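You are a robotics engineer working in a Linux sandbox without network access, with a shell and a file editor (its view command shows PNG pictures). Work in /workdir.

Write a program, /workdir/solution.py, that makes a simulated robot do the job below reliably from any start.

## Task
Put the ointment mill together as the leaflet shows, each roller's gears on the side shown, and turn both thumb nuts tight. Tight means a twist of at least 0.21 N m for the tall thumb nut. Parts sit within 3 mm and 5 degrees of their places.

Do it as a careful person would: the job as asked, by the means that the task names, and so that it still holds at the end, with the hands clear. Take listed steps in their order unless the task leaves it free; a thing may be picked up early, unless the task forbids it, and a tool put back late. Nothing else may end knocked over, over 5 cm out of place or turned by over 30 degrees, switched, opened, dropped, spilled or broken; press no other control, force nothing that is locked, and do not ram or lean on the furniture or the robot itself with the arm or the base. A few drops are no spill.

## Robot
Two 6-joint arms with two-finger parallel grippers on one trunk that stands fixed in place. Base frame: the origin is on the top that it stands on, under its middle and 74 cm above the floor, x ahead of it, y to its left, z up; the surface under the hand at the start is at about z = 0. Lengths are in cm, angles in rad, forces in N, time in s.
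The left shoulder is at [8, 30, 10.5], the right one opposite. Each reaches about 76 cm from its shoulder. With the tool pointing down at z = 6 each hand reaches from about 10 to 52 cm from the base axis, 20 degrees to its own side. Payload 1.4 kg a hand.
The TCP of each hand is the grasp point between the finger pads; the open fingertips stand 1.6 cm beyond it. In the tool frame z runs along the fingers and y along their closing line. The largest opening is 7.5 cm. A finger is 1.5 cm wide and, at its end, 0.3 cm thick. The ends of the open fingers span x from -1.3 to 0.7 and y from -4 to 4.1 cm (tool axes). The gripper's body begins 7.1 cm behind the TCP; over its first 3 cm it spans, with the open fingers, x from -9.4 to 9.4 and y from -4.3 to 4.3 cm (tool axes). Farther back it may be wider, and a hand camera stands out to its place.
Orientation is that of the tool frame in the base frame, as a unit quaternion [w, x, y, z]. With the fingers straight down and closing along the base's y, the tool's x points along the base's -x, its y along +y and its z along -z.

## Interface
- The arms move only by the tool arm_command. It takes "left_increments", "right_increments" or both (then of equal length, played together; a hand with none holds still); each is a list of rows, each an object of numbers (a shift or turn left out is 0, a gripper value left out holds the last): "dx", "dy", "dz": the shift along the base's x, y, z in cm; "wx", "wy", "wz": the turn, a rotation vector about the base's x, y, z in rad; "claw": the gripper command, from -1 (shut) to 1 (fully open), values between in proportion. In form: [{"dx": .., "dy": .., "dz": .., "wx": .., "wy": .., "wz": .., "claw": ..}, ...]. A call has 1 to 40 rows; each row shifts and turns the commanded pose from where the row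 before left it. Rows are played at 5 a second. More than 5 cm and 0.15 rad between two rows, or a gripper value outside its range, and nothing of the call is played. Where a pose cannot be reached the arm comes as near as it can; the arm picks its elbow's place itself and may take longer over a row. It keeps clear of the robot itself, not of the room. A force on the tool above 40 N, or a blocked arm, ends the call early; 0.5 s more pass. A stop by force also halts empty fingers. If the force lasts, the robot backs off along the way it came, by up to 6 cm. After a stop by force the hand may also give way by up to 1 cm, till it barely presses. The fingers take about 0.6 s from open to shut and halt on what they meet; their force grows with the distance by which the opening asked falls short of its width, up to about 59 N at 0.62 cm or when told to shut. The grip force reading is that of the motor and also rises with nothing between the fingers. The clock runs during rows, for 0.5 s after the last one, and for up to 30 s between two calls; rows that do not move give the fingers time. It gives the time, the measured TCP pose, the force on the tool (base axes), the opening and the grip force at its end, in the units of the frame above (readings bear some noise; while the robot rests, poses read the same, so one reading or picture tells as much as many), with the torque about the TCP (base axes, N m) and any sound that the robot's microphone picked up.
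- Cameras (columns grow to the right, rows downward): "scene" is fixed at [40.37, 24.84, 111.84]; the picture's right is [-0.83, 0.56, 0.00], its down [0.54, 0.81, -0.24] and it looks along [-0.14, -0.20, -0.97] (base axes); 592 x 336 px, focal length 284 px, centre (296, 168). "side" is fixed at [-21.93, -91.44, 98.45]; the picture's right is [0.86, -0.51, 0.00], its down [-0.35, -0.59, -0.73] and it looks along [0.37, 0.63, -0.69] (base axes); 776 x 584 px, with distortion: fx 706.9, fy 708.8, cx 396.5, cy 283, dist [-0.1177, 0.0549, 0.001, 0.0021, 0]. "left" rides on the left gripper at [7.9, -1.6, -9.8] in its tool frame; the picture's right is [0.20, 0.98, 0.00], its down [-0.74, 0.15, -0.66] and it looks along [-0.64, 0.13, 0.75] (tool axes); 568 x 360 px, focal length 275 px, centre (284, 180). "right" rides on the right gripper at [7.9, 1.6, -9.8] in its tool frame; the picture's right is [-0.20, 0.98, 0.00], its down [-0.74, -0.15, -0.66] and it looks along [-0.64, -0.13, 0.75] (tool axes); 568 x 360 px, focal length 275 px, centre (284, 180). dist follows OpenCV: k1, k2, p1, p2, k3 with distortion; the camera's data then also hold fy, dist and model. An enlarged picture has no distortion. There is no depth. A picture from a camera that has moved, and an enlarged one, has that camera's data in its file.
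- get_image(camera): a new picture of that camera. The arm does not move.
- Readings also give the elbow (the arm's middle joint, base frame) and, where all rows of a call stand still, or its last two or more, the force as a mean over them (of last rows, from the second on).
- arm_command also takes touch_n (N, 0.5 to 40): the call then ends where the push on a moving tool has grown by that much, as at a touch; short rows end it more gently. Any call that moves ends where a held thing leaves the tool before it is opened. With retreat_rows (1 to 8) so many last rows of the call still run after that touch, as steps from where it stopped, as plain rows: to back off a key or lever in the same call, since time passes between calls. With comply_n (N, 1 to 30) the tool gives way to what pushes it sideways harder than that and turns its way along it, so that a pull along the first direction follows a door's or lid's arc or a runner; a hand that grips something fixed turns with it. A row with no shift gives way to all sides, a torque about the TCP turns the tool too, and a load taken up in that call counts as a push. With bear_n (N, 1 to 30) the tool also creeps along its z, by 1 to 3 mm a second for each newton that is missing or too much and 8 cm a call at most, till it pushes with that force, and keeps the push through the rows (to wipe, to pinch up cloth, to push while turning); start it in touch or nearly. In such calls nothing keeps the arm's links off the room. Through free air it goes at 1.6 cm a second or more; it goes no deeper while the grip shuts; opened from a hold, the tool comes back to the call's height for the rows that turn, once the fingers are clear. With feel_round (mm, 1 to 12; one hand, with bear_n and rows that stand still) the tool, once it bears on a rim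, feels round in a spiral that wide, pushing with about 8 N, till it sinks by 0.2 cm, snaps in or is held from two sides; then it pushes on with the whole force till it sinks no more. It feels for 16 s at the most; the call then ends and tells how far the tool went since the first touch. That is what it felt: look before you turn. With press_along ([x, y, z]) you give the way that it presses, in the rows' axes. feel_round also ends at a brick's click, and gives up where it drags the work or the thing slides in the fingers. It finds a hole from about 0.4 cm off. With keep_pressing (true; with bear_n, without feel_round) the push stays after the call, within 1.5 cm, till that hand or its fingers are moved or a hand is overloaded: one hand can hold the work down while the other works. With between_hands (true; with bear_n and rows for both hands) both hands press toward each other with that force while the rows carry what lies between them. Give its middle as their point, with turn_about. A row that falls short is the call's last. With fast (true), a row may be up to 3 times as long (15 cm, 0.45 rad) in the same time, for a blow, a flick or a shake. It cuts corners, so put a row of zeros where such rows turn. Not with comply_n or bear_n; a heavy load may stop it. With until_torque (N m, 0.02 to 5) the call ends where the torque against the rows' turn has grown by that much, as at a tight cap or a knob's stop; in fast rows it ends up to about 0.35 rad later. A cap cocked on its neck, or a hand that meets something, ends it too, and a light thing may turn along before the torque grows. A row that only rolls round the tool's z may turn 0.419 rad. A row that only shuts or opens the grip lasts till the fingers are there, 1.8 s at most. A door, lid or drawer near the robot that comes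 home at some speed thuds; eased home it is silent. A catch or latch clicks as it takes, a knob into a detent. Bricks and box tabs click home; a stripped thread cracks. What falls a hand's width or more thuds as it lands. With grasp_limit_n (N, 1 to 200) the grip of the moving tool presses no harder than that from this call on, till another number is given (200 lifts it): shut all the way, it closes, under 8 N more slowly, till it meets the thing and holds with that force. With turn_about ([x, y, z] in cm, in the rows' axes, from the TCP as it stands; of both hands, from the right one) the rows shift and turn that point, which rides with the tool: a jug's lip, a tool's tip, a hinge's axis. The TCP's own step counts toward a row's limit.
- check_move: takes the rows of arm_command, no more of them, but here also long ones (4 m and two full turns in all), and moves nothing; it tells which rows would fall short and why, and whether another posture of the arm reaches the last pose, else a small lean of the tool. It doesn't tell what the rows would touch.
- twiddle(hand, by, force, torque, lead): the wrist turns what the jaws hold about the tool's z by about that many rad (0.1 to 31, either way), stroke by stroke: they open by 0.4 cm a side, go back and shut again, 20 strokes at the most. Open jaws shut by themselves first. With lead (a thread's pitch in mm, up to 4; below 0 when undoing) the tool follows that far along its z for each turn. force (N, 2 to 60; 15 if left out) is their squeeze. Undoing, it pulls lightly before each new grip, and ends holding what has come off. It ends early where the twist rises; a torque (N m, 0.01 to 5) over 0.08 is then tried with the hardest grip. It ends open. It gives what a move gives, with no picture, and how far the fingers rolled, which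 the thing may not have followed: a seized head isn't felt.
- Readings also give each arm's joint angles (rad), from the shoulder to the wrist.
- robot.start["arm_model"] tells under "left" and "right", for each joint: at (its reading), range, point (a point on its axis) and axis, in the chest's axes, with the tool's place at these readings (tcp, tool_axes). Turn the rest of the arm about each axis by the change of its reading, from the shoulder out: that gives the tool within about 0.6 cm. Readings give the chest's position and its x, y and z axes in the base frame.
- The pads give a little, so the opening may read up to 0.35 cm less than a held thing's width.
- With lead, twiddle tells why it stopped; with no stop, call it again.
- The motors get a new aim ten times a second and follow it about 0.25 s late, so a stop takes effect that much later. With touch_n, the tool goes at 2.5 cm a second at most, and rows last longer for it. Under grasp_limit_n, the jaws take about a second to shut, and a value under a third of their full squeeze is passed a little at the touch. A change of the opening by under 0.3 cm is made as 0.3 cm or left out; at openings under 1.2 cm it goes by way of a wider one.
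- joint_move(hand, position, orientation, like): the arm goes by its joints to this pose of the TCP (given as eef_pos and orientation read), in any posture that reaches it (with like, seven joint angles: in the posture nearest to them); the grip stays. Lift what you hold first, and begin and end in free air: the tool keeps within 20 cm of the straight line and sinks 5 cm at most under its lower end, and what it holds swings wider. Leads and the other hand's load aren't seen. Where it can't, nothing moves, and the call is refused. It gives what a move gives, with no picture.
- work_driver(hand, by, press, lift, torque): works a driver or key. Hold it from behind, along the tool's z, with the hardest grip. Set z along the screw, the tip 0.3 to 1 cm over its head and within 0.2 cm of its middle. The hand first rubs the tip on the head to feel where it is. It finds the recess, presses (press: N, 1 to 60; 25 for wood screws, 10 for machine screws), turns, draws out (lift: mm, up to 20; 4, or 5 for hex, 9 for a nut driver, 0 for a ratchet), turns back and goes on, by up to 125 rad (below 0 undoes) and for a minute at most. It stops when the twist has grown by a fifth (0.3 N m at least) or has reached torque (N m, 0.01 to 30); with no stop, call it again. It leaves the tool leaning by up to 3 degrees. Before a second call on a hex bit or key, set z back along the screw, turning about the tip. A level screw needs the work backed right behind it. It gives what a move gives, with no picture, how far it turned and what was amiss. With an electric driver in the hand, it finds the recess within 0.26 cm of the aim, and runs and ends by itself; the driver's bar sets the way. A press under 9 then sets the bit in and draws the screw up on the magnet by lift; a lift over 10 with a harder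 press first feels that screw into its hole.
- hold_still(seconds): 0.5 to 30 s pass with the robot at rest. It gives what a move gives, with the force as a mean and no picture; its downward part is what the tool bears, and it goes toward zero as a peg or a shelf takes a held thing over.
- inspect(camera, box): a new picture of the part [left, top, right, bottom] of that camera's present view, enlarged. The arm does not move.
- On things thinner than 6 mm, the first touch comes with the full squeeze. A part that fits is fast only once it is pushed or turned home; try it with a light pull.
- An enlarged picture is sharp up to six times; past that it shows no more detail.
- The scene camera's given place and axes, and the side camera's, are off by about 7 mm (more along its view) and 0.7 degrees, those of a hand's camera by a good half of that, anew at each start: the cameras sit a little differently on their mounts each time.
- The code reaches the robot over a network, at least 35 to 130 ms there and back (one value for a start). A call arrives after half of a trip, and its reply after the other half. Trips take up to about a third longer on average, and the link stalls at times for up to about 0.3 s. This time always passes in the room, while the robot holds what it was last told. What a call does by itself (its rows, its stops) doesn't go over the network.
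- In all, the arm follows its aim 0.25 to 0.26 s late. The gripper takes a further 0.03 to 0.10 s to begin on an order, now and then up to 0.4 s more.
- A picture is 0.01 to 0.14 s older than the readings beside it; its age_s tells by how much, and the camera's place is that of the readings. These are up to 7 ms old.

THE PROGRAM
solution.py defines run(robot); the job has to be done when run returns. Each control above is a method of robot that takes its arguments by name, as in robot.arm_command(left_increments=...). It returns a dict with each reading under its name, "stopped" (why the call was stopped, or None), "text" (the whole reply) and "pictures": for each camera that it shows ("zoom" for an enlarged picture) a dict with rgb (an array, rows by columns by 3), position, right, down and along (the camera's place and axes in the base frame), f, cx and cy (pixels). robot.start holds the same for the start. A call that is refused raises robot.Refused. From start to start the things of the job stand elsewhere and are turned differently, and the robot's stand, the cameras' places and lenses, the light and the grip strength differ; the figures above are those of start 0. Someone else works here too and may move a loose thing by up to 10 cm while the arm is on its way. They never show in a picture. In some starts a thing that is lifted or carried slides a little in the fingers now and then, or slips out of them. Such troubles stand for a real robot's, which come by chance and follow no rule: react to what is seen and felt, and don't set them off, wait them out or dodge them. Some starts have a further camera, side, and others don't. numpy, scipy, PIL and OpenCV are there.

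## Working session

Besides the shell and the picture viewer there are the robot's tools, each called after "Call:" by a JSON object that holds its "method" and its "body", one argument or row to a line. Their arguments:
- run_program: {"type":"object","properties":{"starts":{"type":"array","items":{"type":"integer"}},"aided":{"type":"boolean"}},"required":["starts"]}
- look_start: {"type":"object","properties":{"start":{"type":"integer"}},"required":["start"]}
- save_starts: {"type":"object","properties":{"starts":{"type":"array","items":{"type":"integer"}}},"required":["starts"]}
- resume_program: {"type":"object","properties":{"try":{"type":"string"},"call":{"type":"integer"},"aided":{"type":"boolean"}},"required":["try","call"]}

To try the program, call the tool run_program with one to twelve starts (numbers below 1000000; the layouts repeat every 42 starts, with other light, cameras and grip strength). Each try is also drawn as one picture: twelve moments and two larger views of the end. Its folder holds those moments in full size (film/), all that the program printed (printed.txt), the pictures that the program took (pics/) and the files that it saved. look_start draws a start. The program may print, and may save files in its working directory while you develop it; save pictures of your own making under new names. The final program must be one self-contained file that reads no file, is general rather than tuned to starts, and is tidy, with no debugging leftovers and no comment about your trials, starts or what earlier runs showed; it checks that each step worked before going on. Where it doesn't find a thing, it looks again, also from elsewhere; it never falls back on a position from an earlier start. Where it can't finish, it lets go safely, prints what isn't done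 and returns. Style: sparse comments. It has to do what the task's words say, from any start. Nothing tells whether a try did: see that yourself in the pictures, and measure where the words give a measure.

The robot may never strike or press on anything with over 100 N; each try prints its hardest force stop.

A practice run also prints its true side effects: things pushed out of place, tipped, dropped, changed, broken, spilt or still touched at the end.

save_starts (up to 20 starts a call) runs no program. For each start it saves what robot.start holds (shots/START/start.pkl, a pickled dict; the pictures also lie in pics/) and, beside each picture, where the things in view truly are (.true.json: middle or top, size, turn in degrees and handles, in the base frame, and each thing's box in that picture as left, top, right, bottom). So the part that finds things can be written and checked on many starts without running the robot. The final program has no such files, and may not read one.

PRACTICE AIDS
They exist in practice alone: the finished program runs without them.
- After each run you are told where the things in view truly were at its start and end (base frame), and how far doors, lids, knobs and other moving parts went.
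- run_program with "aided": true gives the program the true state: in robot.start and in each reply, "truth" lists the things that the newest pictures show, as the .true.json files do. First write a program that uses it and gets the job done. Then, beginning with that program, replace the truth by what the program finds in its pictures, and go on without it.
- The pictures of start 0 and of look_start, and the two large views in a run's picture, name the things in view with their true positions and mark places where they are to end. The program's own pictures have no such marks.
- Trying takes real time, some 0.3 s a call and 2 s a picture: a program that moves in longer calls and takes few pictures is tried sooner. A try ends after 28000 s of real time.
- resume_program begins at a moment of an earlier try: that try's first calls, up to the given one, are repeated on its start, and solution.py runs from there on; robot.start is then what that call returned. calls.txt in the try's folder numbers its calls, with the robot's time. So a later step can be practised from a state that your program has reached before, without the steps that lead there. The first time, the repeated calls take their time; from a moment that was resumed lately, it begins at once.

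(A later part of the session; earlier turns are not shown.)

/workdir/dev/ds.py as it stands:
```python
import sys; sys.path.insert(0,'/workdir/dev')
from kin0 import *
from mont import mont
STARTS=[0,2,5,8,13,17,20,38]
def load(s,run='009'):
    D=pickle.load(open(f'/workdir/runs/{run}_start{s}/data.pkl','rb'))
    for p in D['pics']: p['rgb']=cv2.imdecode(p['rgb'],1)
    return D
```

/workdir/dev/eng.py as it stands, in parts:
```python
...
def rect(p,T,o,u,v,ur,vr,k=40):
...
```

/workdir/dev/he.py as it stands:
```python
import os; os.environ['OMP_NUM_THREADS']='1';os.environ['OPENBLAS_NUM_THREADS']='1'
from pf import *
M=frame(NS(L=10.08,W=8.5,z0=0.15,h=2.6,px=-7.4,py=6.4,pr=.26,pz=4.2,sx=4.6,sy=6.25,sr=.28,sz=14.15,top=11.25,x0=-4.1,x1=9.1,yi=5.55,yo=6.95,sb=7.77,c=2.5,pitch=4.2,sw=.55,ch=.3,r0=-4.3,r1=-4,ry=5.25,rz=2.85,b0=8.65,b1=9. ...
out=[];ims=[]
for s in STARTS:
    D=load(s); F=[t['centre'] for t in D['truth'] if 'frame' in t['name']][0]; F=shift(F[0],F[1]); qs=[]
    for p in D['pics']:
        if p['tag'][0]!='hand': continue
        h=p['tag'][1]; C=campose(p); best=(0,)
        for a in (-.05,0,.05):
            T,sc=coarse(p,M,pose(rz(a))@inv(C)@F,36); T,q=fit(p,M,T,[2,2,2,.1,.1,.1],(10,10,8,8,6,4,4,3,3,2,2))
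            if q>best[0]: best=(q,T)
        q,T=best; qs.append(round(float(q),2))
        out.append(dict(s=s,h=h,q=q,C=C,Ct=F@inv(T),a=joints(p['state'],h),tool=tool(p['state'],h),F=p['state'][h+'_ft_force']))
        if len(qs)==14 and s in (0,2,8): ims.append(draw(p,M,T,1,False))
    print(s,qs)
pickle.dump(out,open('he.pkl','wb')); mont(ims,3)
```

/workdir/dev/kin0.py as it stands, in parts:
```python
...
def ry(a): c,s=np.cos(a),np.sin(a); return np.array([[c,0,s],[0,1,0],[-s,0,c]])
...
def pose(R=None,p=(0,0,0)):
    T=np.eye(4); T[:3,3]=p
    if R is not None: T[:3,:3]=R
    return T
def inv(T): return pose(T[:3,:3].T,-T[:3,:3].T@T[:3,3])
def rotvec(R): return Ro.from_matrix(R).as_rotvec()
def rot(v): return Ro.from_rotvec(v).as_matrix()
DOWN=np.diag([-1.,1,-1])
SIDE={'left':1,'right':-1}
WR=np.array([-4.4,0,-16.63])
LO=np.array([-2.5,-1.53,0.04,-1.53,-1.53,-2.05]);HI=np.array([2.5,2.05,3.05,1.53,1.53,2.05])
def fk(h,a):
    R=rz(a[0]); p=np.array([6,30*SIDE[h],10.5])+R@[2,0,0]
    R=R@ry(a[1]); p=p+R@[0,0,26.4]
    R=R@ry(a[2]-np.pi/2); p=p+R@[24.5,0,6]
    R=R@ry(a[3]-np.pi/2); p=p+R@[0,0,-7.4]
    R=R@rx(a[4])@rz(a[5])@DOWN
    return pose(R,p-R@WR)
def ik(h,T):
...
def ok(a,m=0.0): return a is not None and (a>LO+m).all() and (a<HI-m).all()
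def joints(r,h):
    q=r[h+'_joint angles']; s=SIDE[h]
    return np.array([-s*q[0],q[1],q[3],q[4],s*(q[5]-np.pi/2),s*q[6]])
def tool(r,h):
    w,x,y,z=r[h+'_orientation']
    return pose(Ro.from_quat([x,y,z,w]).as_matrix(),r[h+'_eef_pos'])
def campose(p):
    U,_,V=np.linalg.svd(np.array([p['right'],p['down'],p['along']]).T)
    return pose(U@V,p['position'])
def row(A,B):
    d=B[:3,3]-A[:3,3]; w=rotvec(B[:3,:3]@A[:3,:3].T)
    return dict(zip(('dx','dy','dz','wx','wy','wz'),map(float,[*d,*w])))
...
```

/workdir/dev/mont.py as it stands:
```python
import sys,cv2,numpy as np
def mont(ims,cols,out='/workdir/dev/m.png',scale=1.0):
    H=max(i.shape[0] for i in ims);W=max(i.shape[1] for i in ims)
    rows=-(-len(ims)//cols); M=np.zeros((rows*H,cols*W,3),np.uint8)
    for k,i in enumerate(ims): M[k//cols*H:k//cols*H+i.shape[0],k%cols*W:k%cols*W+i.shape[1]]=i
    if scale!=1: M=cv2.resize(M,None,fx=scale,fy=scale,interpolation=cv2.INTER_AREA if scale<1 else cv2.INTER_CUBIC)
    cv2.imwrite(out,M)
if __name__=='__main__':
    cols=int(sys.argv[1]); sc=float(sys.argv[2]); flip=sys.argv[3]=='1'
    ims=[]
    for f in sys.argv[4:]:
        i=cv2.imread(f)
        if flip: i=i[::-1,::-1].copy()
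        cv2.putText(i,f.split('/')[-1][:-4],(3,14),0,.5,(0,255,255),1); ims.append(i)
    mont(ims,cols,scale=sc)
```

View /workdir/dev/m.png

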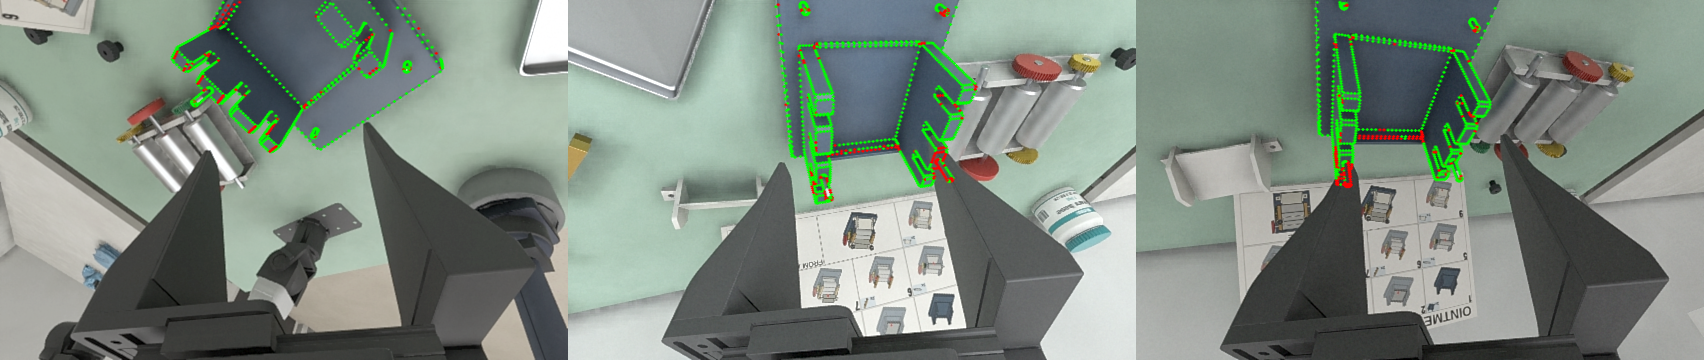

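```bash
cd /workdir/dev; cat > he3.py <<'E'
from ds import *
from scipy.optimize import least_squares
O=pickle.load(open('he.pkl','rb'))
for s in STARTS:
  for h in ('left',):
    V=[o for o in O if o['s']==s and o['h']==h]
    def res(x,pri=True):
        r=[]
        for o in V:
            X=inv(o['tool'])@o['C']; C=shift(x[12:15])@fk(h,o['a']+x[:6])@inv(fk(h,o['a']))@o['C']@pose(rot(x[9:12]),x[6:9])
            D=inv(C@inv(X))@o['Ct']@inv(X); r.append(np.r_[D[:3,3]/.05,rotvec(D[:3,:3])/.003])
        return np.r_[np.ravel(r),x[:6]/.03,x[6:9]/.3,x[9:12]/.006,x[12:15]/.05] if pri else np.array(r)
    shift=lambda p:pose(None,p)
    f=least_squares(res,np.zeros(15)); r=res(f.x,False).std(0)
    print(s,h,'dq',np.round(f.x[:6]*1000),'cam',np.round(f.x[6:9],2),np.round(f.x[9:12]*1000),'rms mm',np.round(r[:3]*.5,2),'mrad',np.round(r[3:]*3,1))
for h in ('left','right'):
  Xs=np.array([inv(o['tool'])@o['C'] for o in O if o['h']==h]); print(Xs.mean(0).round(4).tolist(),Xs.std(0).max())
E
python3 he3.py
cat > e5.py <<'E'
def run(robot):
    D={'truth':robot.start['truth'],'pics':[]}
    st={'r':robot.start}
    X={h:inv(tool(robot.start,h))@campose(robot.start['pictures'][h]) for h in SIDE}
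    def jm(h,a):
        T=fk(h,a);x,y,z,w=Ro.from_matrix(T[:3,:3]).as_quat()
        st['r']=robot.joint_move(hand=h,position=T[:3,3].tolist(),orientation=[w,x,y,z])
    def keep(tag,r,k):
        p=dict(r['pictures'][k]); p['rgb']=cv2.imencode('.png',p['rgb'])[1]; p['tag']=tag
        p['state']={k:v for k,v in st['r'].items() if k not in('pictures','text','truth')}; D['pics'].append(p); return r
    def px(p,P):
        c=(np.array(P)-p['position'])@campose(p)[:3,:3]; x=c[...,:2]/c[...,2:]
        if 'dist' in p:
            r2=(x*x).sum(-1,keepdims=True); x=x*(1+p['dist'][0]*r2+p['dist'][1]*r2*r2)
        return x*p['f']+[p['cx'],p['cy']]
    def zoom(cam,c,k,tag):
        H,W=robot.start['pictures'][cam]['rgb'].shape[:2]; s=np.array([W,H])/k/2
        c=np.clip(c,s,[W,H]-s)
        keep(tag,robot.inspect(camera=cam,box=[float(v) for v in np.round([*(c-s),*(c+s)],1).clip(0,[W,H,W,H])]),'zoom')
    for h in SIDE:
        a=joints(st['r'],h); jm(h,[a[0],0,1.2,1.0,0,0])
    p=robot.start['pictures']['side']; h='right' if p['position'][1]<0 else 'left'
    rng=np.random.default_rng(1)
    for cam in ('side',):
      p=robot.start['pictures'][cam]
      for ax,sg in ((0,1),(1,1),(0,-1),(1,-1),(2,1)):
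        best=None
        for t in range(3000):
            P=rng.uniform([15,35,22],[45,65,45])*[1,SIDE[h],1]; d=sg*(p['position']-P); d/=np.linalg.norm(d); u=np.cross(d,rng.normal(size=3)); u/=np.linalg.norm(u)
            R=np.roll(np.array([d,u,np.cross(d,u)]),ax,0).T; a=ik(h,pose(R,P))
            if ok(a,.1) and a[0]*SIDE[h]>0 and a[1]>-.3 and a[1]<1 and (P+R@WR)[2]>25:
                c=abs(a[4])+abs(a[3])*.5
                if best is None or c<best[0]: best=(c,a)
        if best is None: continue
        try: jm(h,best[1])
        except robot.Refused as e: print(e); continue
        for c in (1,-1):
            st['r']=robot.arm_command(**{h+'_increments':[{'claw':c}]*3})
            zoom(cam,px(p,(tool(st['r'],h)@[0,0,-8,1])[:3]),2.2,('grip',h,ax,sg,c))
        robot.arm_command(**{h+'_increments':[{'claw':1}]})
    F=[np.array(t['centre']) for t in D['truth'] if 'frame' in t['name']][0]
    for h in SIDE: jm(h,[1.2*SIDE[h],-.2,1.2,1.0,0,0])
    for h in SIDE:
        jm(h,[0,-.2,1.2,1.0,0,0]); n=0
        for t in range(40000):
            a=rng.uniform(LO+.08,HI-.08); a[0]=rng.uniform(-.2,1.2)*-SIDE[h]; a[1]=rng.uniform(-.5,1.2); a[3]=rng.uniform(-.3,1.45); a[4]*=.6; T=fk(h,a);C=T@X[h]
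            v=(inv(C)@[*F,1])[:3]
            if T[2,3]<20 or C[2,3]<21 or not 14<v[2]<36 or abs(v[0]/v[2])>.6 or abs(v[1]/v[2]+.3)>.2 or T[0,3]>46 or T[0,3]<16: continue
            try: jm(h,a)
            except robot.Refused as e: continue
            st['r']=robot.hold_still(seconds=1)
            keep(('hand',h),robot.get_image(camera=h),h); n+=1
            if n>=24: break
        for j in range(6):
            for sg in (1,-1):
                jm(h,a+np.eye(6)[j]*.06*sg); jm(h,a); st['r']=robot.hold_still(seconds=.5); keep(('hand',h,j,sg),robot.get_image(camera=h),h)
        jm(h,[0,-.2,1.2,1.0,0,0]);jm(h,[1.0*SIDE[h],.2,1.6,1.3,0,0])
        for c in (1,0,-.7):
            st['r']=robot.arm_command(**{h+'_increments':[{'claw':c}]*2})
            keep(('claw',h),robot.get_image(camera=h),h)
            zoom(h,[284,180],2.2,('clawz',h))
    pickle.dump(D,open('data.pkl','wb'))
E
cat kin0.py e5.py > ../solution.py
```

```text
0 left dq [ -9. -19.  43. -44. -21. -20.] cam [-0.05  0.23 -0.09] [-8. -1.  1.] rms mm [0.44 0.63 0.99] mrad [3.5 5.9 1.6]
2 left dq [ -4.   7.  -0.   6. -11. -88.] cam [ 0.11 -0.1   1.08] [-4. -8. -4.] rms mm [0.81 1.28 0.8 ] mrad [5.4 6.4 5.1]
5 left dq [ -7.  -7.  28. -13.  15.  36.] cam [-0.34 -0.04  0.22] [-0.  2.  2.] rms mm [0.41 0.73 0.94] mrad [2.4 3.8 1.5]
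8 left dq [ 13.   5.   1.  17. -14.  -2.] cam [-0.26 -0.35  0.3 ] [ 1. -2.  0.] rms mm [0.63 0.84 0.43] mrad [2.3 3.1 1.5]
13 left dq [ 6.  3. -3. 20. 16. 16.] cam [-0.1  -0.12  0.36] [-2. -1. -1.] rms mm [0.45 0.74 0.83] mrad [3.8 3.1 3. ]
17 left dq [-38. -12.  15. -47.  37.   8.] cam [ 0.05 -0.43 -0.26] [-7. -4. -4.] rms mm [0.8  0.58 0.67] mrad [3.6 4.4 2.4]
20 left dq [  4. -14.  23. -12. -10.  28.] cam [-0.22 -0.19  0.63] [-1.  1.  1.] rms mm [0.64 0.59 0.75] mrad [2.4 3.9 2.2]
38 left dq [ 10.   3.   2.  13. -16.  -1.] cam [-0.38  0.01 -0.41] [ 1. -2.  1.] rms mm [0.5  0.8  0.53] mrad [2.8 3.1 2.4]
[[0.2027, -0.7385, -0.643, 7.9174], [0.9792, 0.1529, 0.1331, -1.6131], [0.0001, -0.6566, 0.7542, -9.8343], [0.0, 0.0, 0.0, 1.0]] 0.01967584975215568
[[-0.2029, -0.7386, -0.6428, 7.8161], [0.9792, -0.1532, -0.1331, 1.661], [-0.0001, -0.6565, 0.7544, -9.8737], [0.0, 0.0, 0.0, 1.0]] 0.0185210671186202
```

Call:
{"method": "run_program", "body": {
  "starts": [0,28],
  "aided": true
}}

```text
start 0: the program ran to its end; ended at 274 s after 286 calls; force stops 0; side effects: none; picture: runs/010_start0/film.png
truly, at the start (base frame, cm): drip pan middle [16.4, -15.5, 0.9], turned -34.0 degrees; outlet chute middle [37.1, -18.9, 3.3], turned -88.0 degrees; feed hopper middle [23.8, -33.2, 1.9], turned -1.0 degrees; bearing bar middle [20.6, -42.8, 1.8], turned -80.0 degrees; bearing bar middle [47.3, -28.2, 1.8], turned -123.0 degrees; red geared roller middle [33.9, 33.5, 3.9], turned -19.0 degrees; yellow geared roller middle [35.5, 40.9, 3.9], turned -19.0 degrees; green geared roller middle [30.6, 26.7, 3.9], turned -19.0 degrees; tall thumb nut middle [50.8, 27.9, 1.5], turned -26.0 degrees; tall thumb nut middle [61.8, 36.4, 1.5], turned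 -127.0 degrees; roller draining rack middle [33.9, 36.1, 2.3], turned -19.0 degrees; ointment mill frame middle [30.4, 5.0, 7.2], turned -90.0 degrees; leaflet middle [65.1, 9.1, 13.3], turned -89.0 degrees; batch label box middle [69.9, -53.0, 2.5], turned -102.0 degrees
truly, at the end (base frame, cm): drip pan middle [16.4, -15.5, 0.9], turned -34.0 degrees; outlet chute middle [37.1, -18.9, 3.3], turned -88.0 degrees; feed hopper middle [23.8, -33.2, 1.9], turned -1.0 degrees; bearing bar middle [20.6, -42.8, 1.8], turned -80.0 degrees; bearing bar middle [47.3, -28.2, 1.8], turned -123.0 degrees; red geared roller middle [33.9, 33.5, 3.9], turned -19.0 degrees; yellow geared roller middle [35.5, 40.9, 3.9], turned -19.0 degrees; green geared roller middle [30.6, 26.7, 3.9], turned -19.0 degrees; tall thumb nut middle [50.8, 27.9, 1.5], turned -26.0 degrees; tall thumb nut middle [61.8, 36.4, 1.5], turned -127.0 degrees; roller draining rack middle [33.9, 36.1, 2.3], turned -19.0 degrees

start 28: the program ran to its end; ended at 252 s after 286 calls; force stops 0; side effects: none; picture: runs/010_start28/film.png
truly, at the start (base frame, cm): drip pan middle [28.3, -21.8, 0.9], turned -85.0 degrees; outlet chute middle [46.9, -28.7, 3.3], turned -165.0 degrees; feed hopper middle [27.2, -35.6, 1.9], turned 4.0 degrees; bearing bar middle [61.0, -44.3, 1.8], turned -104.0 degrees; bearing bar middle [19.4, -47.2, 1.8], turned -17.0 degrees; red geared roller middle [43.8, 17.1, 3.9], turned -19.0 degrees; yellow geared roller middle [45.4, 24.5, 3.9], turned -19.0 degrees; green geared roller middle [40.5, 10.3, 3.9], turned -19.0 degrees; tall thumb nut middle [32.9, 40.3, 1.5], turned -26.0 degrees; tall thumb nut middle [28.0, 8.1, 1.5], turned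 85.0 degrees; roller draining rack middle [43.8, 19.7, 2.3], turned -19.0 degrees; ointment mill frame middle [30.4, -5.0, 7.2], turned -90.0 degrees; leaflet middle [66.3, -5.0, 13.3], turned -90.0 degrees; cream base tub middle [69.9, 55.0, 7.0], turned -78.0 degrees
truly, at the end (base frame, cm): drip pan middle [28.3, -21.8, 0.9], turned -85.0 degrees; outlet chute middle [46.9, -28.7, 3.3], turned -165.0 degrees; feed hopper middle [27.2, -35.6, 1.9], turned 4.0 degrees; bearing bar middle [61.0, -44.3, 1.8], turned -104.0 degrees; bearing bar middle [19.4, -47.2, 1.8], turned -17.0 degrees; red geared roller middle [43.8, 17.1, 3.9], turned -19.0 degrees; yellow geared roller middle [45.4, 24.5, 3.9], turned -19.0 degrees; green geared roller middle [40.5, 10.3, 3.9], turned -19.0 degrees; tall thumb nut middle [32.9, 40.3, 1.5], turned -26.0 degrees; tall thumb nut middle [28.0, 8.1, 1.5], turned 85.0 degrees; roller draining rack middle [43.8, 19.7, 2.3], turned -19.0 degrees
```

```bash
cd /workdir/dev; sed -i "s/for s in STARTS:/for s in (0,28):/; s/load(s)/load(s,'010')/; s/out.append(dict(s=s,/out.append(dict(tag=p['tag'],s=s,/; s/print(s,qs)/print(s,sum(q>.6 for q in qs),len(qs))/" he.py; python3 he.py
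cat > he4.py <<'E'
from ds import *
from scipy.optimize import least_squares
O=pickle.load(open('he.pkl','rb'))
def torq(h,a):
    def U(a):
        T=fk(h,a); z1=26.4*np.cos(a[1]); z2=z1+(ry(a[1]+a[2]-np.pi/2)@[24.5,0,6])[2]
        return 1.2*z1/2+1.0*(z1+z2)/2+.4*z2+1.0*(T@[-3,0,-13,1])[2]
    return -np.array([(U(a+e*1e-4)-U(a))/1e-4 for e in np.eye(6)])*.098
for s in (0,28):
  for h in SIDE:
   V=[o for o in O if o['s']==s and o['h']==h and o['q']>.62]
   for o in V: o['tq']=torq(h,o['a'])
   for mode in (0,1,2):
    sg=np.r_[[.03]*6,[.3]*3,[.006]*3,[.05 if mode<2 else .3]*3,[1e-6 if mode==0 else .02]*6,[1e-6 if mode<2 else .02]*6,[1e-6 if mode<2 else .02]*2]
    def res(x,pri=True):
        r=[]
        for o in V:
            X=inv(o['tool'])@o['C']; C=pose(rot([*x[27:29],0]),x[12:15])@fk(h,o['a']+x[:6]+x[15:21]*o['tq']+x[21:27]*(o['a']-[0,.3,1.3,1,0,0]))@inv(fk(h,o['a']))@o['C']@pose(rot(x[9:12]),x[6:9])
            D=inv(C@inv(X))@o['Ct']@inv(X); r.append(np.r_[D[:3,3]/.05,rotvec(D[:3,:3])/.003])
        return np.r_[np.ravel(r),x/sg] if pri else np.array(r)
    f=least_squares(res,np.zeros(len(sg)),loss='soft_l1',f_scale=3); R=res(f.x,False); r=np.median(abs(R),0)*1.5
    print(s,h,mode,len(V),'dq',np.round(f.x[:6]*1000),'cam',np.round(f.x[6:9],2),'flex',np.round(f.x[15:21]*1000,1),'rms mm',np.round(r[:3]*.5,2),'mrad',np.round(r[3:]*3,1),*((np.round(f.x[12:15],2),np.round(f.x[21:]*1000)) if mode==2 else ()))
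   for j in range(6):
      P=[(R[i],o['a']) for i,o in enumerate(V) if o['tag'][2:3]==(j,)]
      if len(P)==2: print('    play',j,round((P[0][1]-P[1][1])[j]*1000),np.round((P[0][0]-P[1][0])*[.5,.5,.5,3,3,3],1))
E
python3 he4.py
cat > g1.py <<'E'
from eng import *
ims=[]
for s in (0,28):
  for p in load(s,'010')['pics']:
    if p['tag'][0]=='grip':
        _,h,ax,sg,c=p['tag']; T=inv(campose(p))@tool(p['state'],h); print(s,p['tag'])
        if (c==-1 and ax==1) or s==0: continue
        u,v,ur,vr={0:(EY,-EZ,(-10,10),(-3,20)),1:(EX,-EZ,(-11,12),(-3,20)),2:(EX,EY,(-11,12),(-10,10))}[ax]
        ims.append(rect(p,T,(0,0,0 if ax<2 else -8),u,v,ur,vr,26))
mont(ims,3)
E
python3 g1.py | tr '\n' ' '
```

```text
0 71 72
28 68 72
0 left 0 36 dq [ 14.  -3.  20. -38. -28. -45.] cam [-0.07  0.21 -0.07] flex [ 0. -0.  0.  0.  0.  0.] rms mm [1.67 1.41 0.74] mrad [6.4 5.2 7.1]
0 left 1 36 dq [ 14.  -1.   9. -38. -28. -44.] cam [-0.06  0.15 -0.01] flex [-0.  -0.4  1.3  5.4  6.   9.4] rms mm [1.69 1.26 0.71] mrad [7.2 5.4 7. ]
0 left 2 36 dq [  8.  32.  -4. -43. -36. -32.] cam [-0.02  0.15  0.09] flex [ 0.  -2.9  4.  10.  18.2 17.7] rms mm [1.12 0.87 0.64] mrad [5.1 2.5 5.5] [-0.42  0.34 -0.32] [ -4.  26.   3.   5.   0.   2.   8. -20.]
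    play 0 16 [-2.1  0.4  0.2 -0.7 -3.4 -3.5]
    play 1 23 [ 0.3 -0.5  0.7 -2.9 -1.3  1. ]
    play 2 41 [ 0.2  0.1  0.4 -2.1  0.6  0.1]
    play 3 28 [-0.1  0.1  0.2 -1.7  0.7 -0.6]
    play 4 40 [ -4.5  -0.6   1.1  -8.3  12.3 -16.4]
    play 5 26 [  4.    0.9  -1.1   8.4 -16.4  16.5]
0 right 0 35 dq [ -7.   7.  -2. -41.  17.  12.] cam [-0.03  0.08  0.14] flex [-0.  0. -0.  0.  0. -0.] rms mm [0.63 0.73 1.  ] mrad [3.  2.7 4.3]
0 right 1 35 dq [ -6.   3.  16. -46.  17.  12.] cam [-0.02  0.07  0.14] flex [  0.    0.4  -3.    9.5  10.2 -24.5] rms mm [0.57 0.88 0.98] mrad [3.4 3.1 4.2]
0 right 2 35 dq [ -2.   2.   9. -51.  27.   4.] cam [-0.02  0.06  0.15] flex [-0.   2.2 -0.6  9.9  4.7 -9.6] rms mm [0.56 0.25 0.3 ] mrad [2.2 2.4 2.9] [-0.83 -0.29 -0.06] [ -4.  -7.   4.   4.  -9.   1.  -2. -20.]
    play 0 14 [ 1.6 -0.1 -0.1 -0.8  2.  -5.7]
    play 1 16 [-0.3 -0.   0.3  1.5 -2.   0.6]
    play 2 32 [ 0.2 -0.2  0.3 -0.5 -1.2 -2.4]
    play 3 36 [ 0.1 -0.2 -0.2  1.5  0.1 -1.9]
    play 4 33 [ 1.1 -0.  -0.1  0.8  4.6 -1. ]
    play 5 31 [ 0.1  0.1 -0.2  0.7 -0.5 -3.5]
28 left 0 32 dq [-13.   8.   6.  40.  78.  39.] cam [-0.5  -0.05  0.58] flex [-0.  0. -0.  0.  0.  0.] rms mm [0.53 0.44 0.55] mrad [3.3 3.1 3.3]
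28 left 1 32 dq [-13.   2.  45.  34.  75.  39.] cam [-0.49 -0.1   0.63] flex [-0.   0.3 -7.5 12.1 27.3  0.7] rms mm [0.54 0.53 0.5 ] mrad [1.9 3.  2.9]
28 left 2 32 dq [-17.  45.  35.  38.  69.  44.] cam [-0.48 -0.04  0.58] flex [ 0.  -6.4 -6.8  9.2 10.4  0.8] rms mm [0.44 0.69 0.37] mrad [2.  2.1 3.1] [ 1.08 -0.09 -0.47] [-2. 53.  9.  6. -4. -0. 11. -2.]
    play 0 11 [-0.7  1.9 -1.1 -1.3 -1.4 -5.3]
    play 1 39 [ 0.2  0.3  1.1  0.7  2.6 -0.5]
    play 2 26 [-0.  -0.1  0.4 -0.6  1.6  0.1]
    play 3 28 [ 0.1 -0.2  0.1 -0.2  1.1 -1.1]
    play 4 35 [ 0.3  0.4  0.2 -3.2 -1.   0.7]
    play 5 30 [ 0.3 -0.2  0.  -0.  -0.3 -2.1]
28 right 0 36 dq [-5. -3.  2. -3. 22.  7.] cam [-0.14  0.14  0.53] flex [0. 0. 0. 0. 0. 0.] rms mm [0.5  0.67 0.36] mrad [2.1 2.8 3.1]
28 right 1 36 dq [ -5. -12.  20. -14.  23.   8.] cam [-0.14  0.11  0.57] flex [-0.   1.2 -1.4 13.3 17.1 -3.2] rms mm [0.58 0.67 0.37] mrad [2.2 3.2 2.7]
28 right 2 36 dq [-3. -8. -8. 12. 29.  5.] cam [-0.14  0.05  0.69] flex [-0.   2.3 -1.5  4.2 -5.  -5. ] rms mm [0.58 0.66 0.37] mrad [1.1 1.7 2.3] [-0.12 -0.15 -0.67] [ -4. -12.  -2.  -6. -13.   0.  -2.  -9.]
    play 0 13 [-1.7 -0.8  0.   0.1 -2.6 -5.8]
    play 1 19 [ 0.1  0.3  0.5 -0.3 -0.2  0.2]
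    play 2 33 [-0.1  0.2  0.2 -0.9  1.7 -1.2]
    play 3 21 [ 0.1  0.3  0.  -1.   0.5 -0.5]
    play 4 27 [-0.7 -0.1  0.2  0.  -3.  -0.7]
    play 5 23 [ 0.3 -0.3 -0.  -0.7 -0.7 -2.1]
0 ('grip', 'right', 0, 1, 1) 0 ('grip', 'right', 0, 1, -1) 0 ('grip', 'right', 0, -1, 1) 0 ('grip', 'right', 0, -1, -1) 0 ('grip', 'right', 1, -1, 1) 0 ('grip', 'right', 1, -1, -1) 28 ('grip', 'left', 0, 1, 1) 28 ('grip', 'left', 0, 1, -1) 28 ('grip', 'left', 1, 1, 1) 28 ('grip', 'left', 1, 1, -1) 28 ('grip', 'left', 0, -1, 1) 28 ('grip', 'left', 0, -1, -1) 
```

View /workdir/dev/m.png

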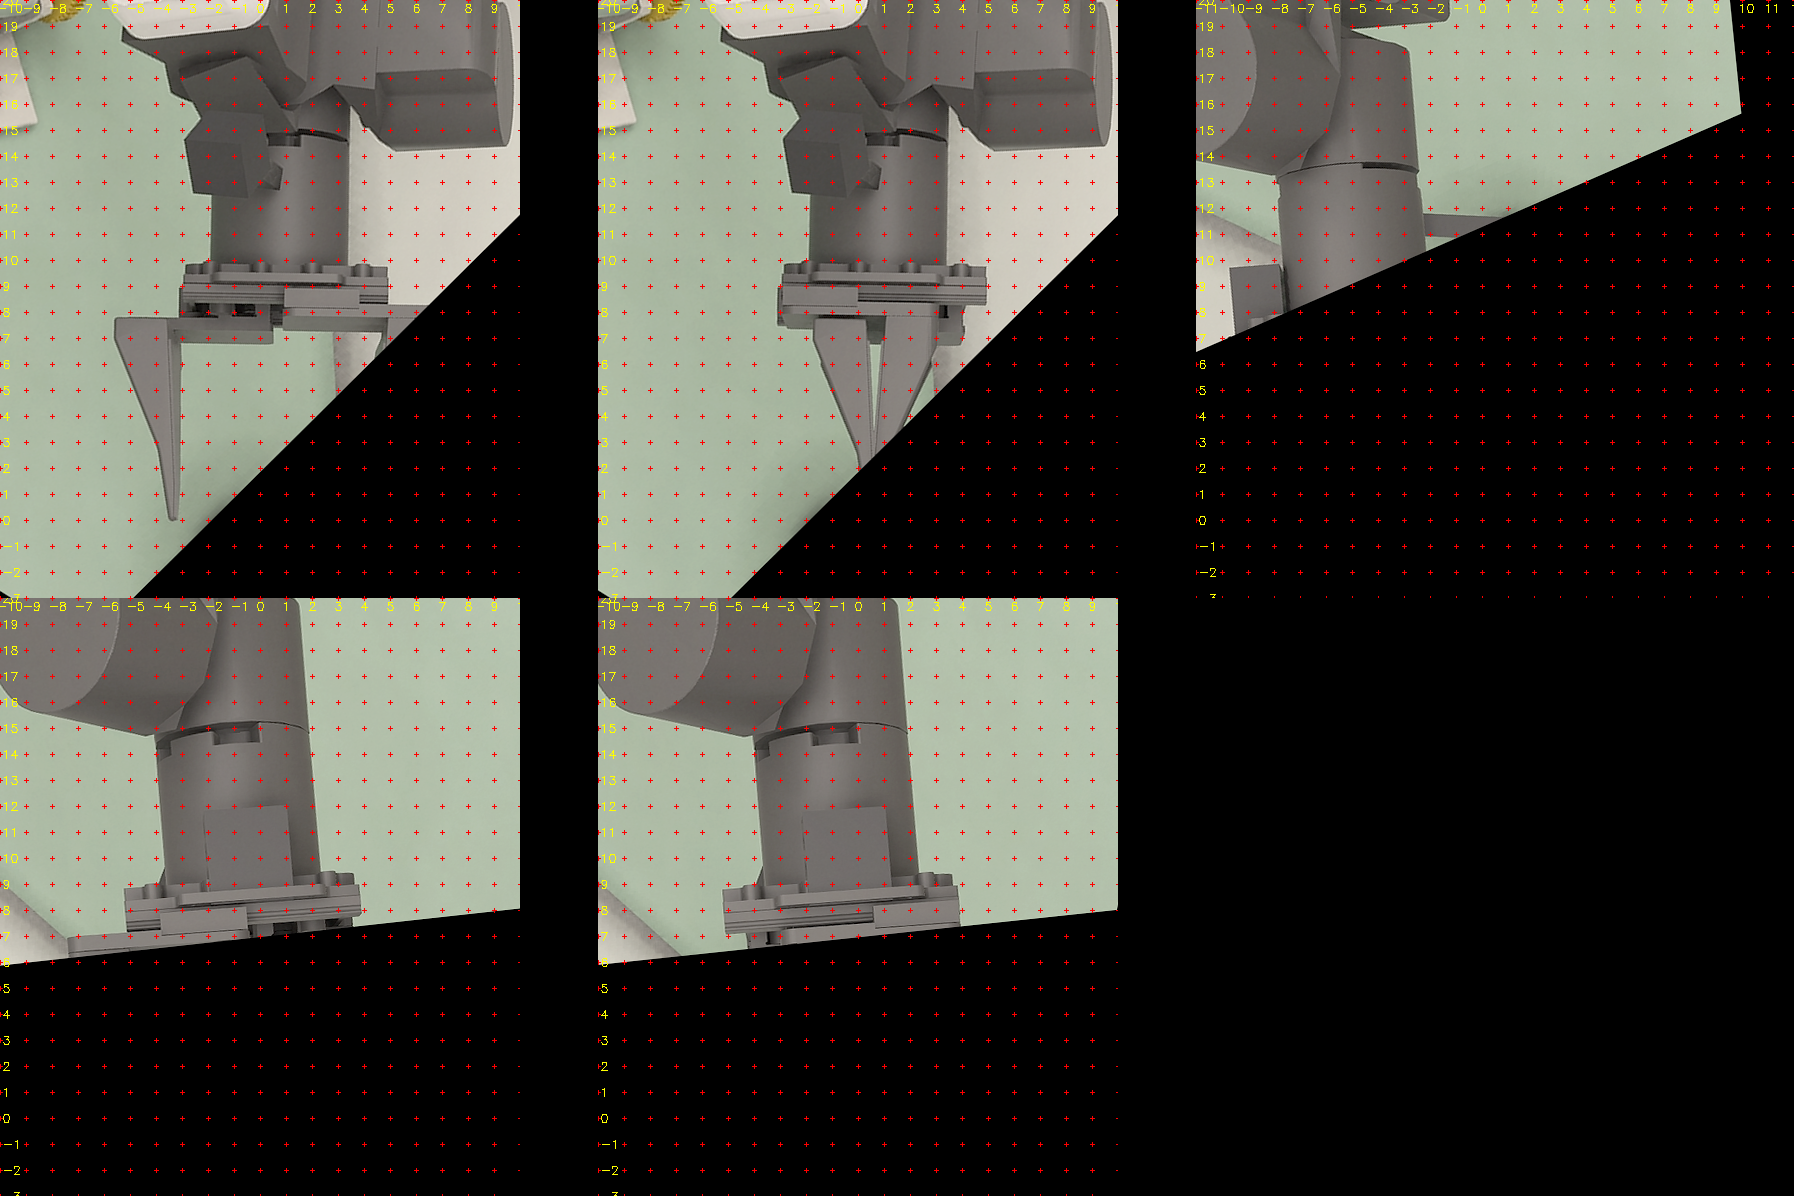

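```bash
cd /workdir/dev; cat > g2.py <<'E'
from eng import *
ims=[]
for p in load(0,'010')['pics']:
    if p['tag'][0]=='grip':
        _,h,ax,sg,c=p['tag']; T=inv(campose(p))@tool(p['state'],h)
        if (ax,sg,c)==(1,-1,-1): ims.append(rect(p,T,(0,0,0),EX,-EZ,(-11,12),(-4,16),30))
        if (ax,sg,c)==(0,1,-1): ims.append(rect(p,T,(0,0,0),EY,-EZ,(-6,6),(-4,8),50))
mont(ims,2)
E
python3 g2.py
```

```text
(no output)
```

View /workdir/dev/m.png

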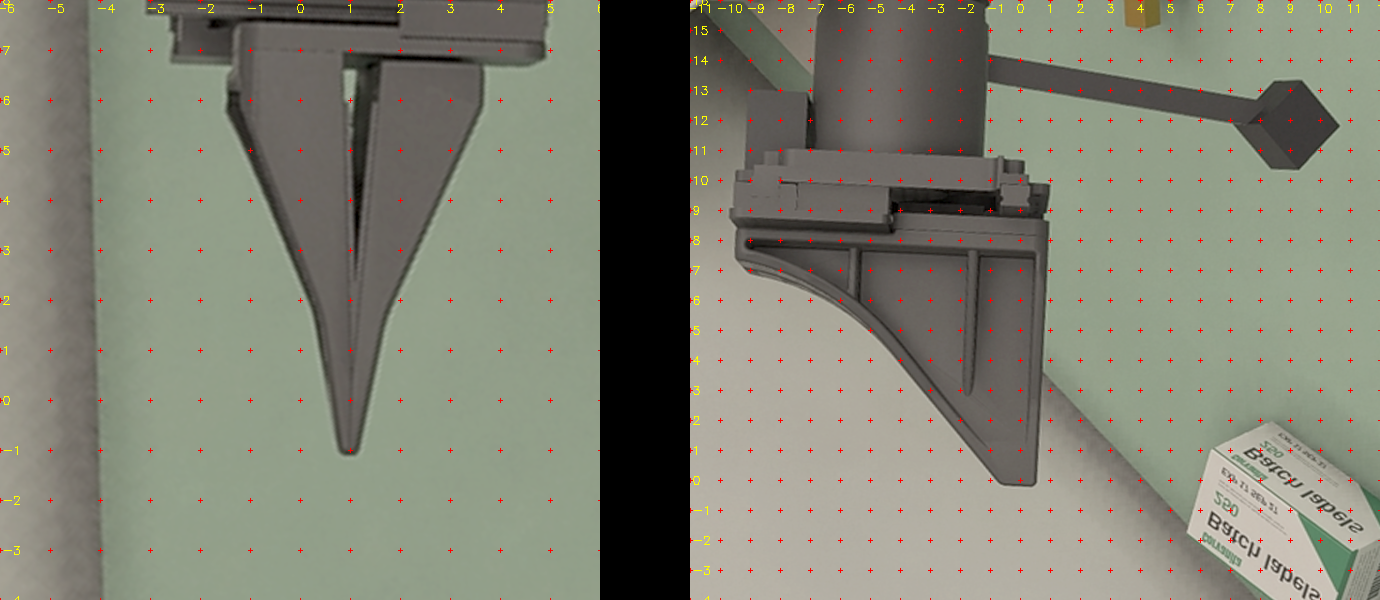

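```bash
cd /workdir; cat > dev/e6.py <<'E'
def run(robot):
    L=open('log.txt','w')
    def log(*a): print(*a,file=L,flush=True)
    h='right'; st={}
    def jm(T):
        x,y,z,w=Ro.from_matrix(T[:3,:3]).as_quat()
        r=robot.joint_move(hand=h,position=T[:3,3].tolist(),orientation=[w,x,y,z]); st['cmd']=T; return r
    def mv(Ts,**k):
        P=[st['cmd']]+Ts
        r=robot.arm_command(**{h+'_increments':[row(A,B) for A,B in zip(P,P[1:])]},**k); st['cmd']=Ts[-1]; return r
    mq=lambda qs:mv([fk(h,q) for q in qs])
    A=pose(ry(-.4)@DOWN,[44,-30,16]); q0=ik(h,A)
    I=lambda v:np.round(1000*np.array(v)).astype(int)
    jm(A); r=robot.hold_still(seconds=2)
    for j,top in enumerate((.02,.05,.05,.05,.04,.04)):
        e=np.eye(6)[j]; ax=(fk(h,q0+1e-4*e)[:3,3]-A[:3,3])/1e-4
        for n in (1,2):
            out={1:[],-1:[]};oth=[]
            for amp in np.linspace(.3,1,8)*top:
                for sg in (1,-1):
                    q=ik(h,tool(r,h)); p=tool(r,h)[:3,3]
                    r=mq([q+sg*amp*e]*n+[q]); d=tool(r,h)[:3,3]-p; s=d@ax/(ax@ax); out[sg].append(s if j<5 else (ik(h,tool(r,h))-q)[5]); oth.append(np.linalg.norm(d-s*ax))
            log('joint',j,'rows',n,'amp',I(np.linspace(.3,1,8)*top),'+',np.round(1000*np.array(out[1]),1),'-',np.round(1000*np.array(out[-1]),1),'other mm',np.round(10*np.array([np.median(oth),max(oth)]),1))
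    def rep(tag,r): log(tag,r['clock'],r['stopped'],r[h+'_eef_pos'],I(ik(h,tool(r,h))-ik(h,st['cmd'])),r[h+'_ft_force'],r[h+'_gripper_width'],[l for l in r['text'].split('\n') if not l.startswith(('left','right_','chest','clock','right joints'))])
    B=pose(ry(-.3)@DOWN,[36,-58,6]); jm(B); rep('jm',robot.arm_command(right_increments=[{'claw':-1}]))
    sh=lambda d,n=1:[pose(None,np.array(d)*(i+1))@st['cmd'] for i in range(n)]
    for tn in (3,8):
        rep('touch',mv(sh([0,0,-.4],16),touch_n=tn)); rep('zero',mv(sh([0,0,0],2))); rep('up2',mv(sh([0,0,1],2))); rep('jm',jm(B))
    rep('down',mv(sh([0,0,-.5],6)))
    for i in range(6): rep('down',mv(sh([0,0,-.5],1)))
    rep('jm',jm(B)); rep('down',mv(sh([0,0,-.5],6)))
    rep('bear',mv(sh([0,0,0],10),bear_n=4)); rep('zero',mv(sh([0,0,0],2))); rep('up2',mv(sh([0,0,1],2)))
    rep('jm',jm(B)); rep('down',mv(sh([0,0,-.5],6)))
    rep('feel',mv(sh([0,0,0],3),bear_n=6,feel_round=4)); rep('zero',mv(sh([0,0,0],2))); rep('up2',mv(sh([0,0,1],2)))
E
cat dev/kin0.py dev/e6.py > solution.py
```

```text
(no output)
```

Call:
{"method": "run_program", "body": {
  "starts": [1,2],
  "aided": true
}}

```text
start 1: the program ran to its end; ended at 262 s after 221 calls; force stops 0; side effects: none; picture: runs/011_start1/film.png
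truly, at the start (base frame, cm): drip pan middle [39.5, -6.0, 0.9], turned 98.0 degrees; outlet chute middle [53.5, -18.2, 3.3], turned 82.0 degrees; feed hopper middle [16.8, -11.9, 1.9], turned 114.0 degrees; bearing bar middle [19.5, 2.8, 1.8], turned 86.0 degrees; bearing bar middle [41.0, -22.9, 1.8], turned -64.0 degrees; red geared roller middle [36.1, 37.0, 3.9], turned 3.0 degrees; yellow geared roller middle [34.8, 44.4, 3.9], turned 3.0 degrees; green geared roller middle [35.6, 29.5, 3.9], turned 3.0 degrees; tall thumb nut middle [38.7, 59.4, 1.5], turned 179.0 degrees; tall thumb nut middle [15.3, 23.0, 1.5], turned 13.0 degrees; roller draining rack middle [35.1, 39.4, 2.3], turned 3.0 degrees; ointment mill frame middle [30.4, 15.0, 7.2], turned -90.0 degrees; leaflet middle [66.3, 13.0, 13.3], turned -90.0 degrees; batch label box middle [69.9, -43.0, 2.5], turned -102.0 degrees
truly, at the end (base frame, cm): drip pan middle [39.5, -6.0, 0.9], turned 98.0 degrees; outlet chute middle [53.5, -18.2, 3.3], turned 82.0 degrees; feed hopper middle [16.8, -11.9, 1.9], turned 114.0 degrees; bearing bar middle [19.5, 2.8, 1.8], turned 86.0 degrees; bearing bar middle [41.0, -22.9, 1.8], turned -64.0 degrees; red geared roller middle [36.1, 37.0, 3.9], turned 3.0 degrees; yellow geared roller middle [34.8, 44.4, 3.9], turned 3.0 degrees; green geared roller middle [35.6, 29.5, 3.9], turned 3.0 degrees; tall thumb nut middle [38.7, 59.4, 1.5], turned 179.0 degrees; tall thumb nut middle [15.3, 23.0, 1.5], turned 13.0 degrees; roller draining rack middle [35.1, 39.4, 2.3], turned 3.0 degrees; ointment mill frame middle [30.4, 15.0, 7.2], turned -90.0 degrees; leaflet middle [66.3, 13.0, 13.3], turned -90.0 degrees; batch label box middle [69.9, -43.0, 2.5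], turned -102.0 degrees

start 2: the program ran to its end; ended at 278 s after 221 calls; force stops 0; side effects: none; picture: runs/011_start2/film.png
truly, at the start (base frame, cm): drip pan middle [24.1, -5.2, 0.9], turned 57.0 degrees; outlet chute middle [47.2, -3.5, 3.3], turned 82.0 degrees; feed hopper middle [23.1, -24.5, 1.9], turned -133.0 degrees; bearing bar middle [39.6, -17.7, 1.8], turned -135.0 degrees; bearing bar middle [51.9, -30.7, 1.8], turned -63.0 degrees; red geared roller middle [37.6, 36.8, 3.9], turned 2.0 degrees; yellow geared roller middle [36.5, 44.3, 3.9], turned 2.0 degrees; green geared roller middle [36.9, 29.3, 3.9], turned 2.0 degrees; tall thumb nut middle [52.4, 37.9, 1.5], turned -34.0 degrees; tall thumb nut middle [29.4, 54.9, 1.5], turned 85.0 degrees; roller draining rack middle [36.6, 39.2, 2.3], turned 2.0 degrees; ointment mill frame middle [30.4, 15.0, 7.2], turned -90.0 degrees; leaflet middle [66.3, 15.0, 13.3], turned -90.0 degrees; batch label box middle [69.9, -43.0, 2.5], turned -102.0 degrees
truly, at the end (base frame, cm): drip pan middle [24.1, -5.2, 0.9], turned 57.0 degrees; outlet chute middle [47.2, -3.5, 3.3], turned 82.0 degrees; feed hopper middle [23.1, -24.5, 1.9], turned -133.0 degrees; bearing bar middle [39.6, -17.7, 1.8], turned -135.0 degrees; bearing bar middle [51.9, -30.7, 1.8], turned -63.0 degrees; red geared roller middle [37.6, 36.8, 3.9], turned 2.0 degrees; yellow geared roller middle [36.5, 44.3, 3.9], turned 2.0 degrees; green geared roller middle [36.9, 29.3, 3.9], turned 2.0 degrees; tall thumb nut middle [52.4, 37.9, 1.5], turned -34.0 degrees; tall thumb nut middle [29.4, 54.9, 1.5], turned 85.0 degrees; roller draining rack middle [36.6, 39.2, 2.3], turned 2.0 degrees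; ointment mill frame middle [30.4, 15.0, 7.2], turned -90.0 degrees; leaflet middle [66.3, 15.0, 13.3], turned -90.0 degrees; batch label box middle [69.9, -43.0, 2.5], turned -102.0 degrees
```

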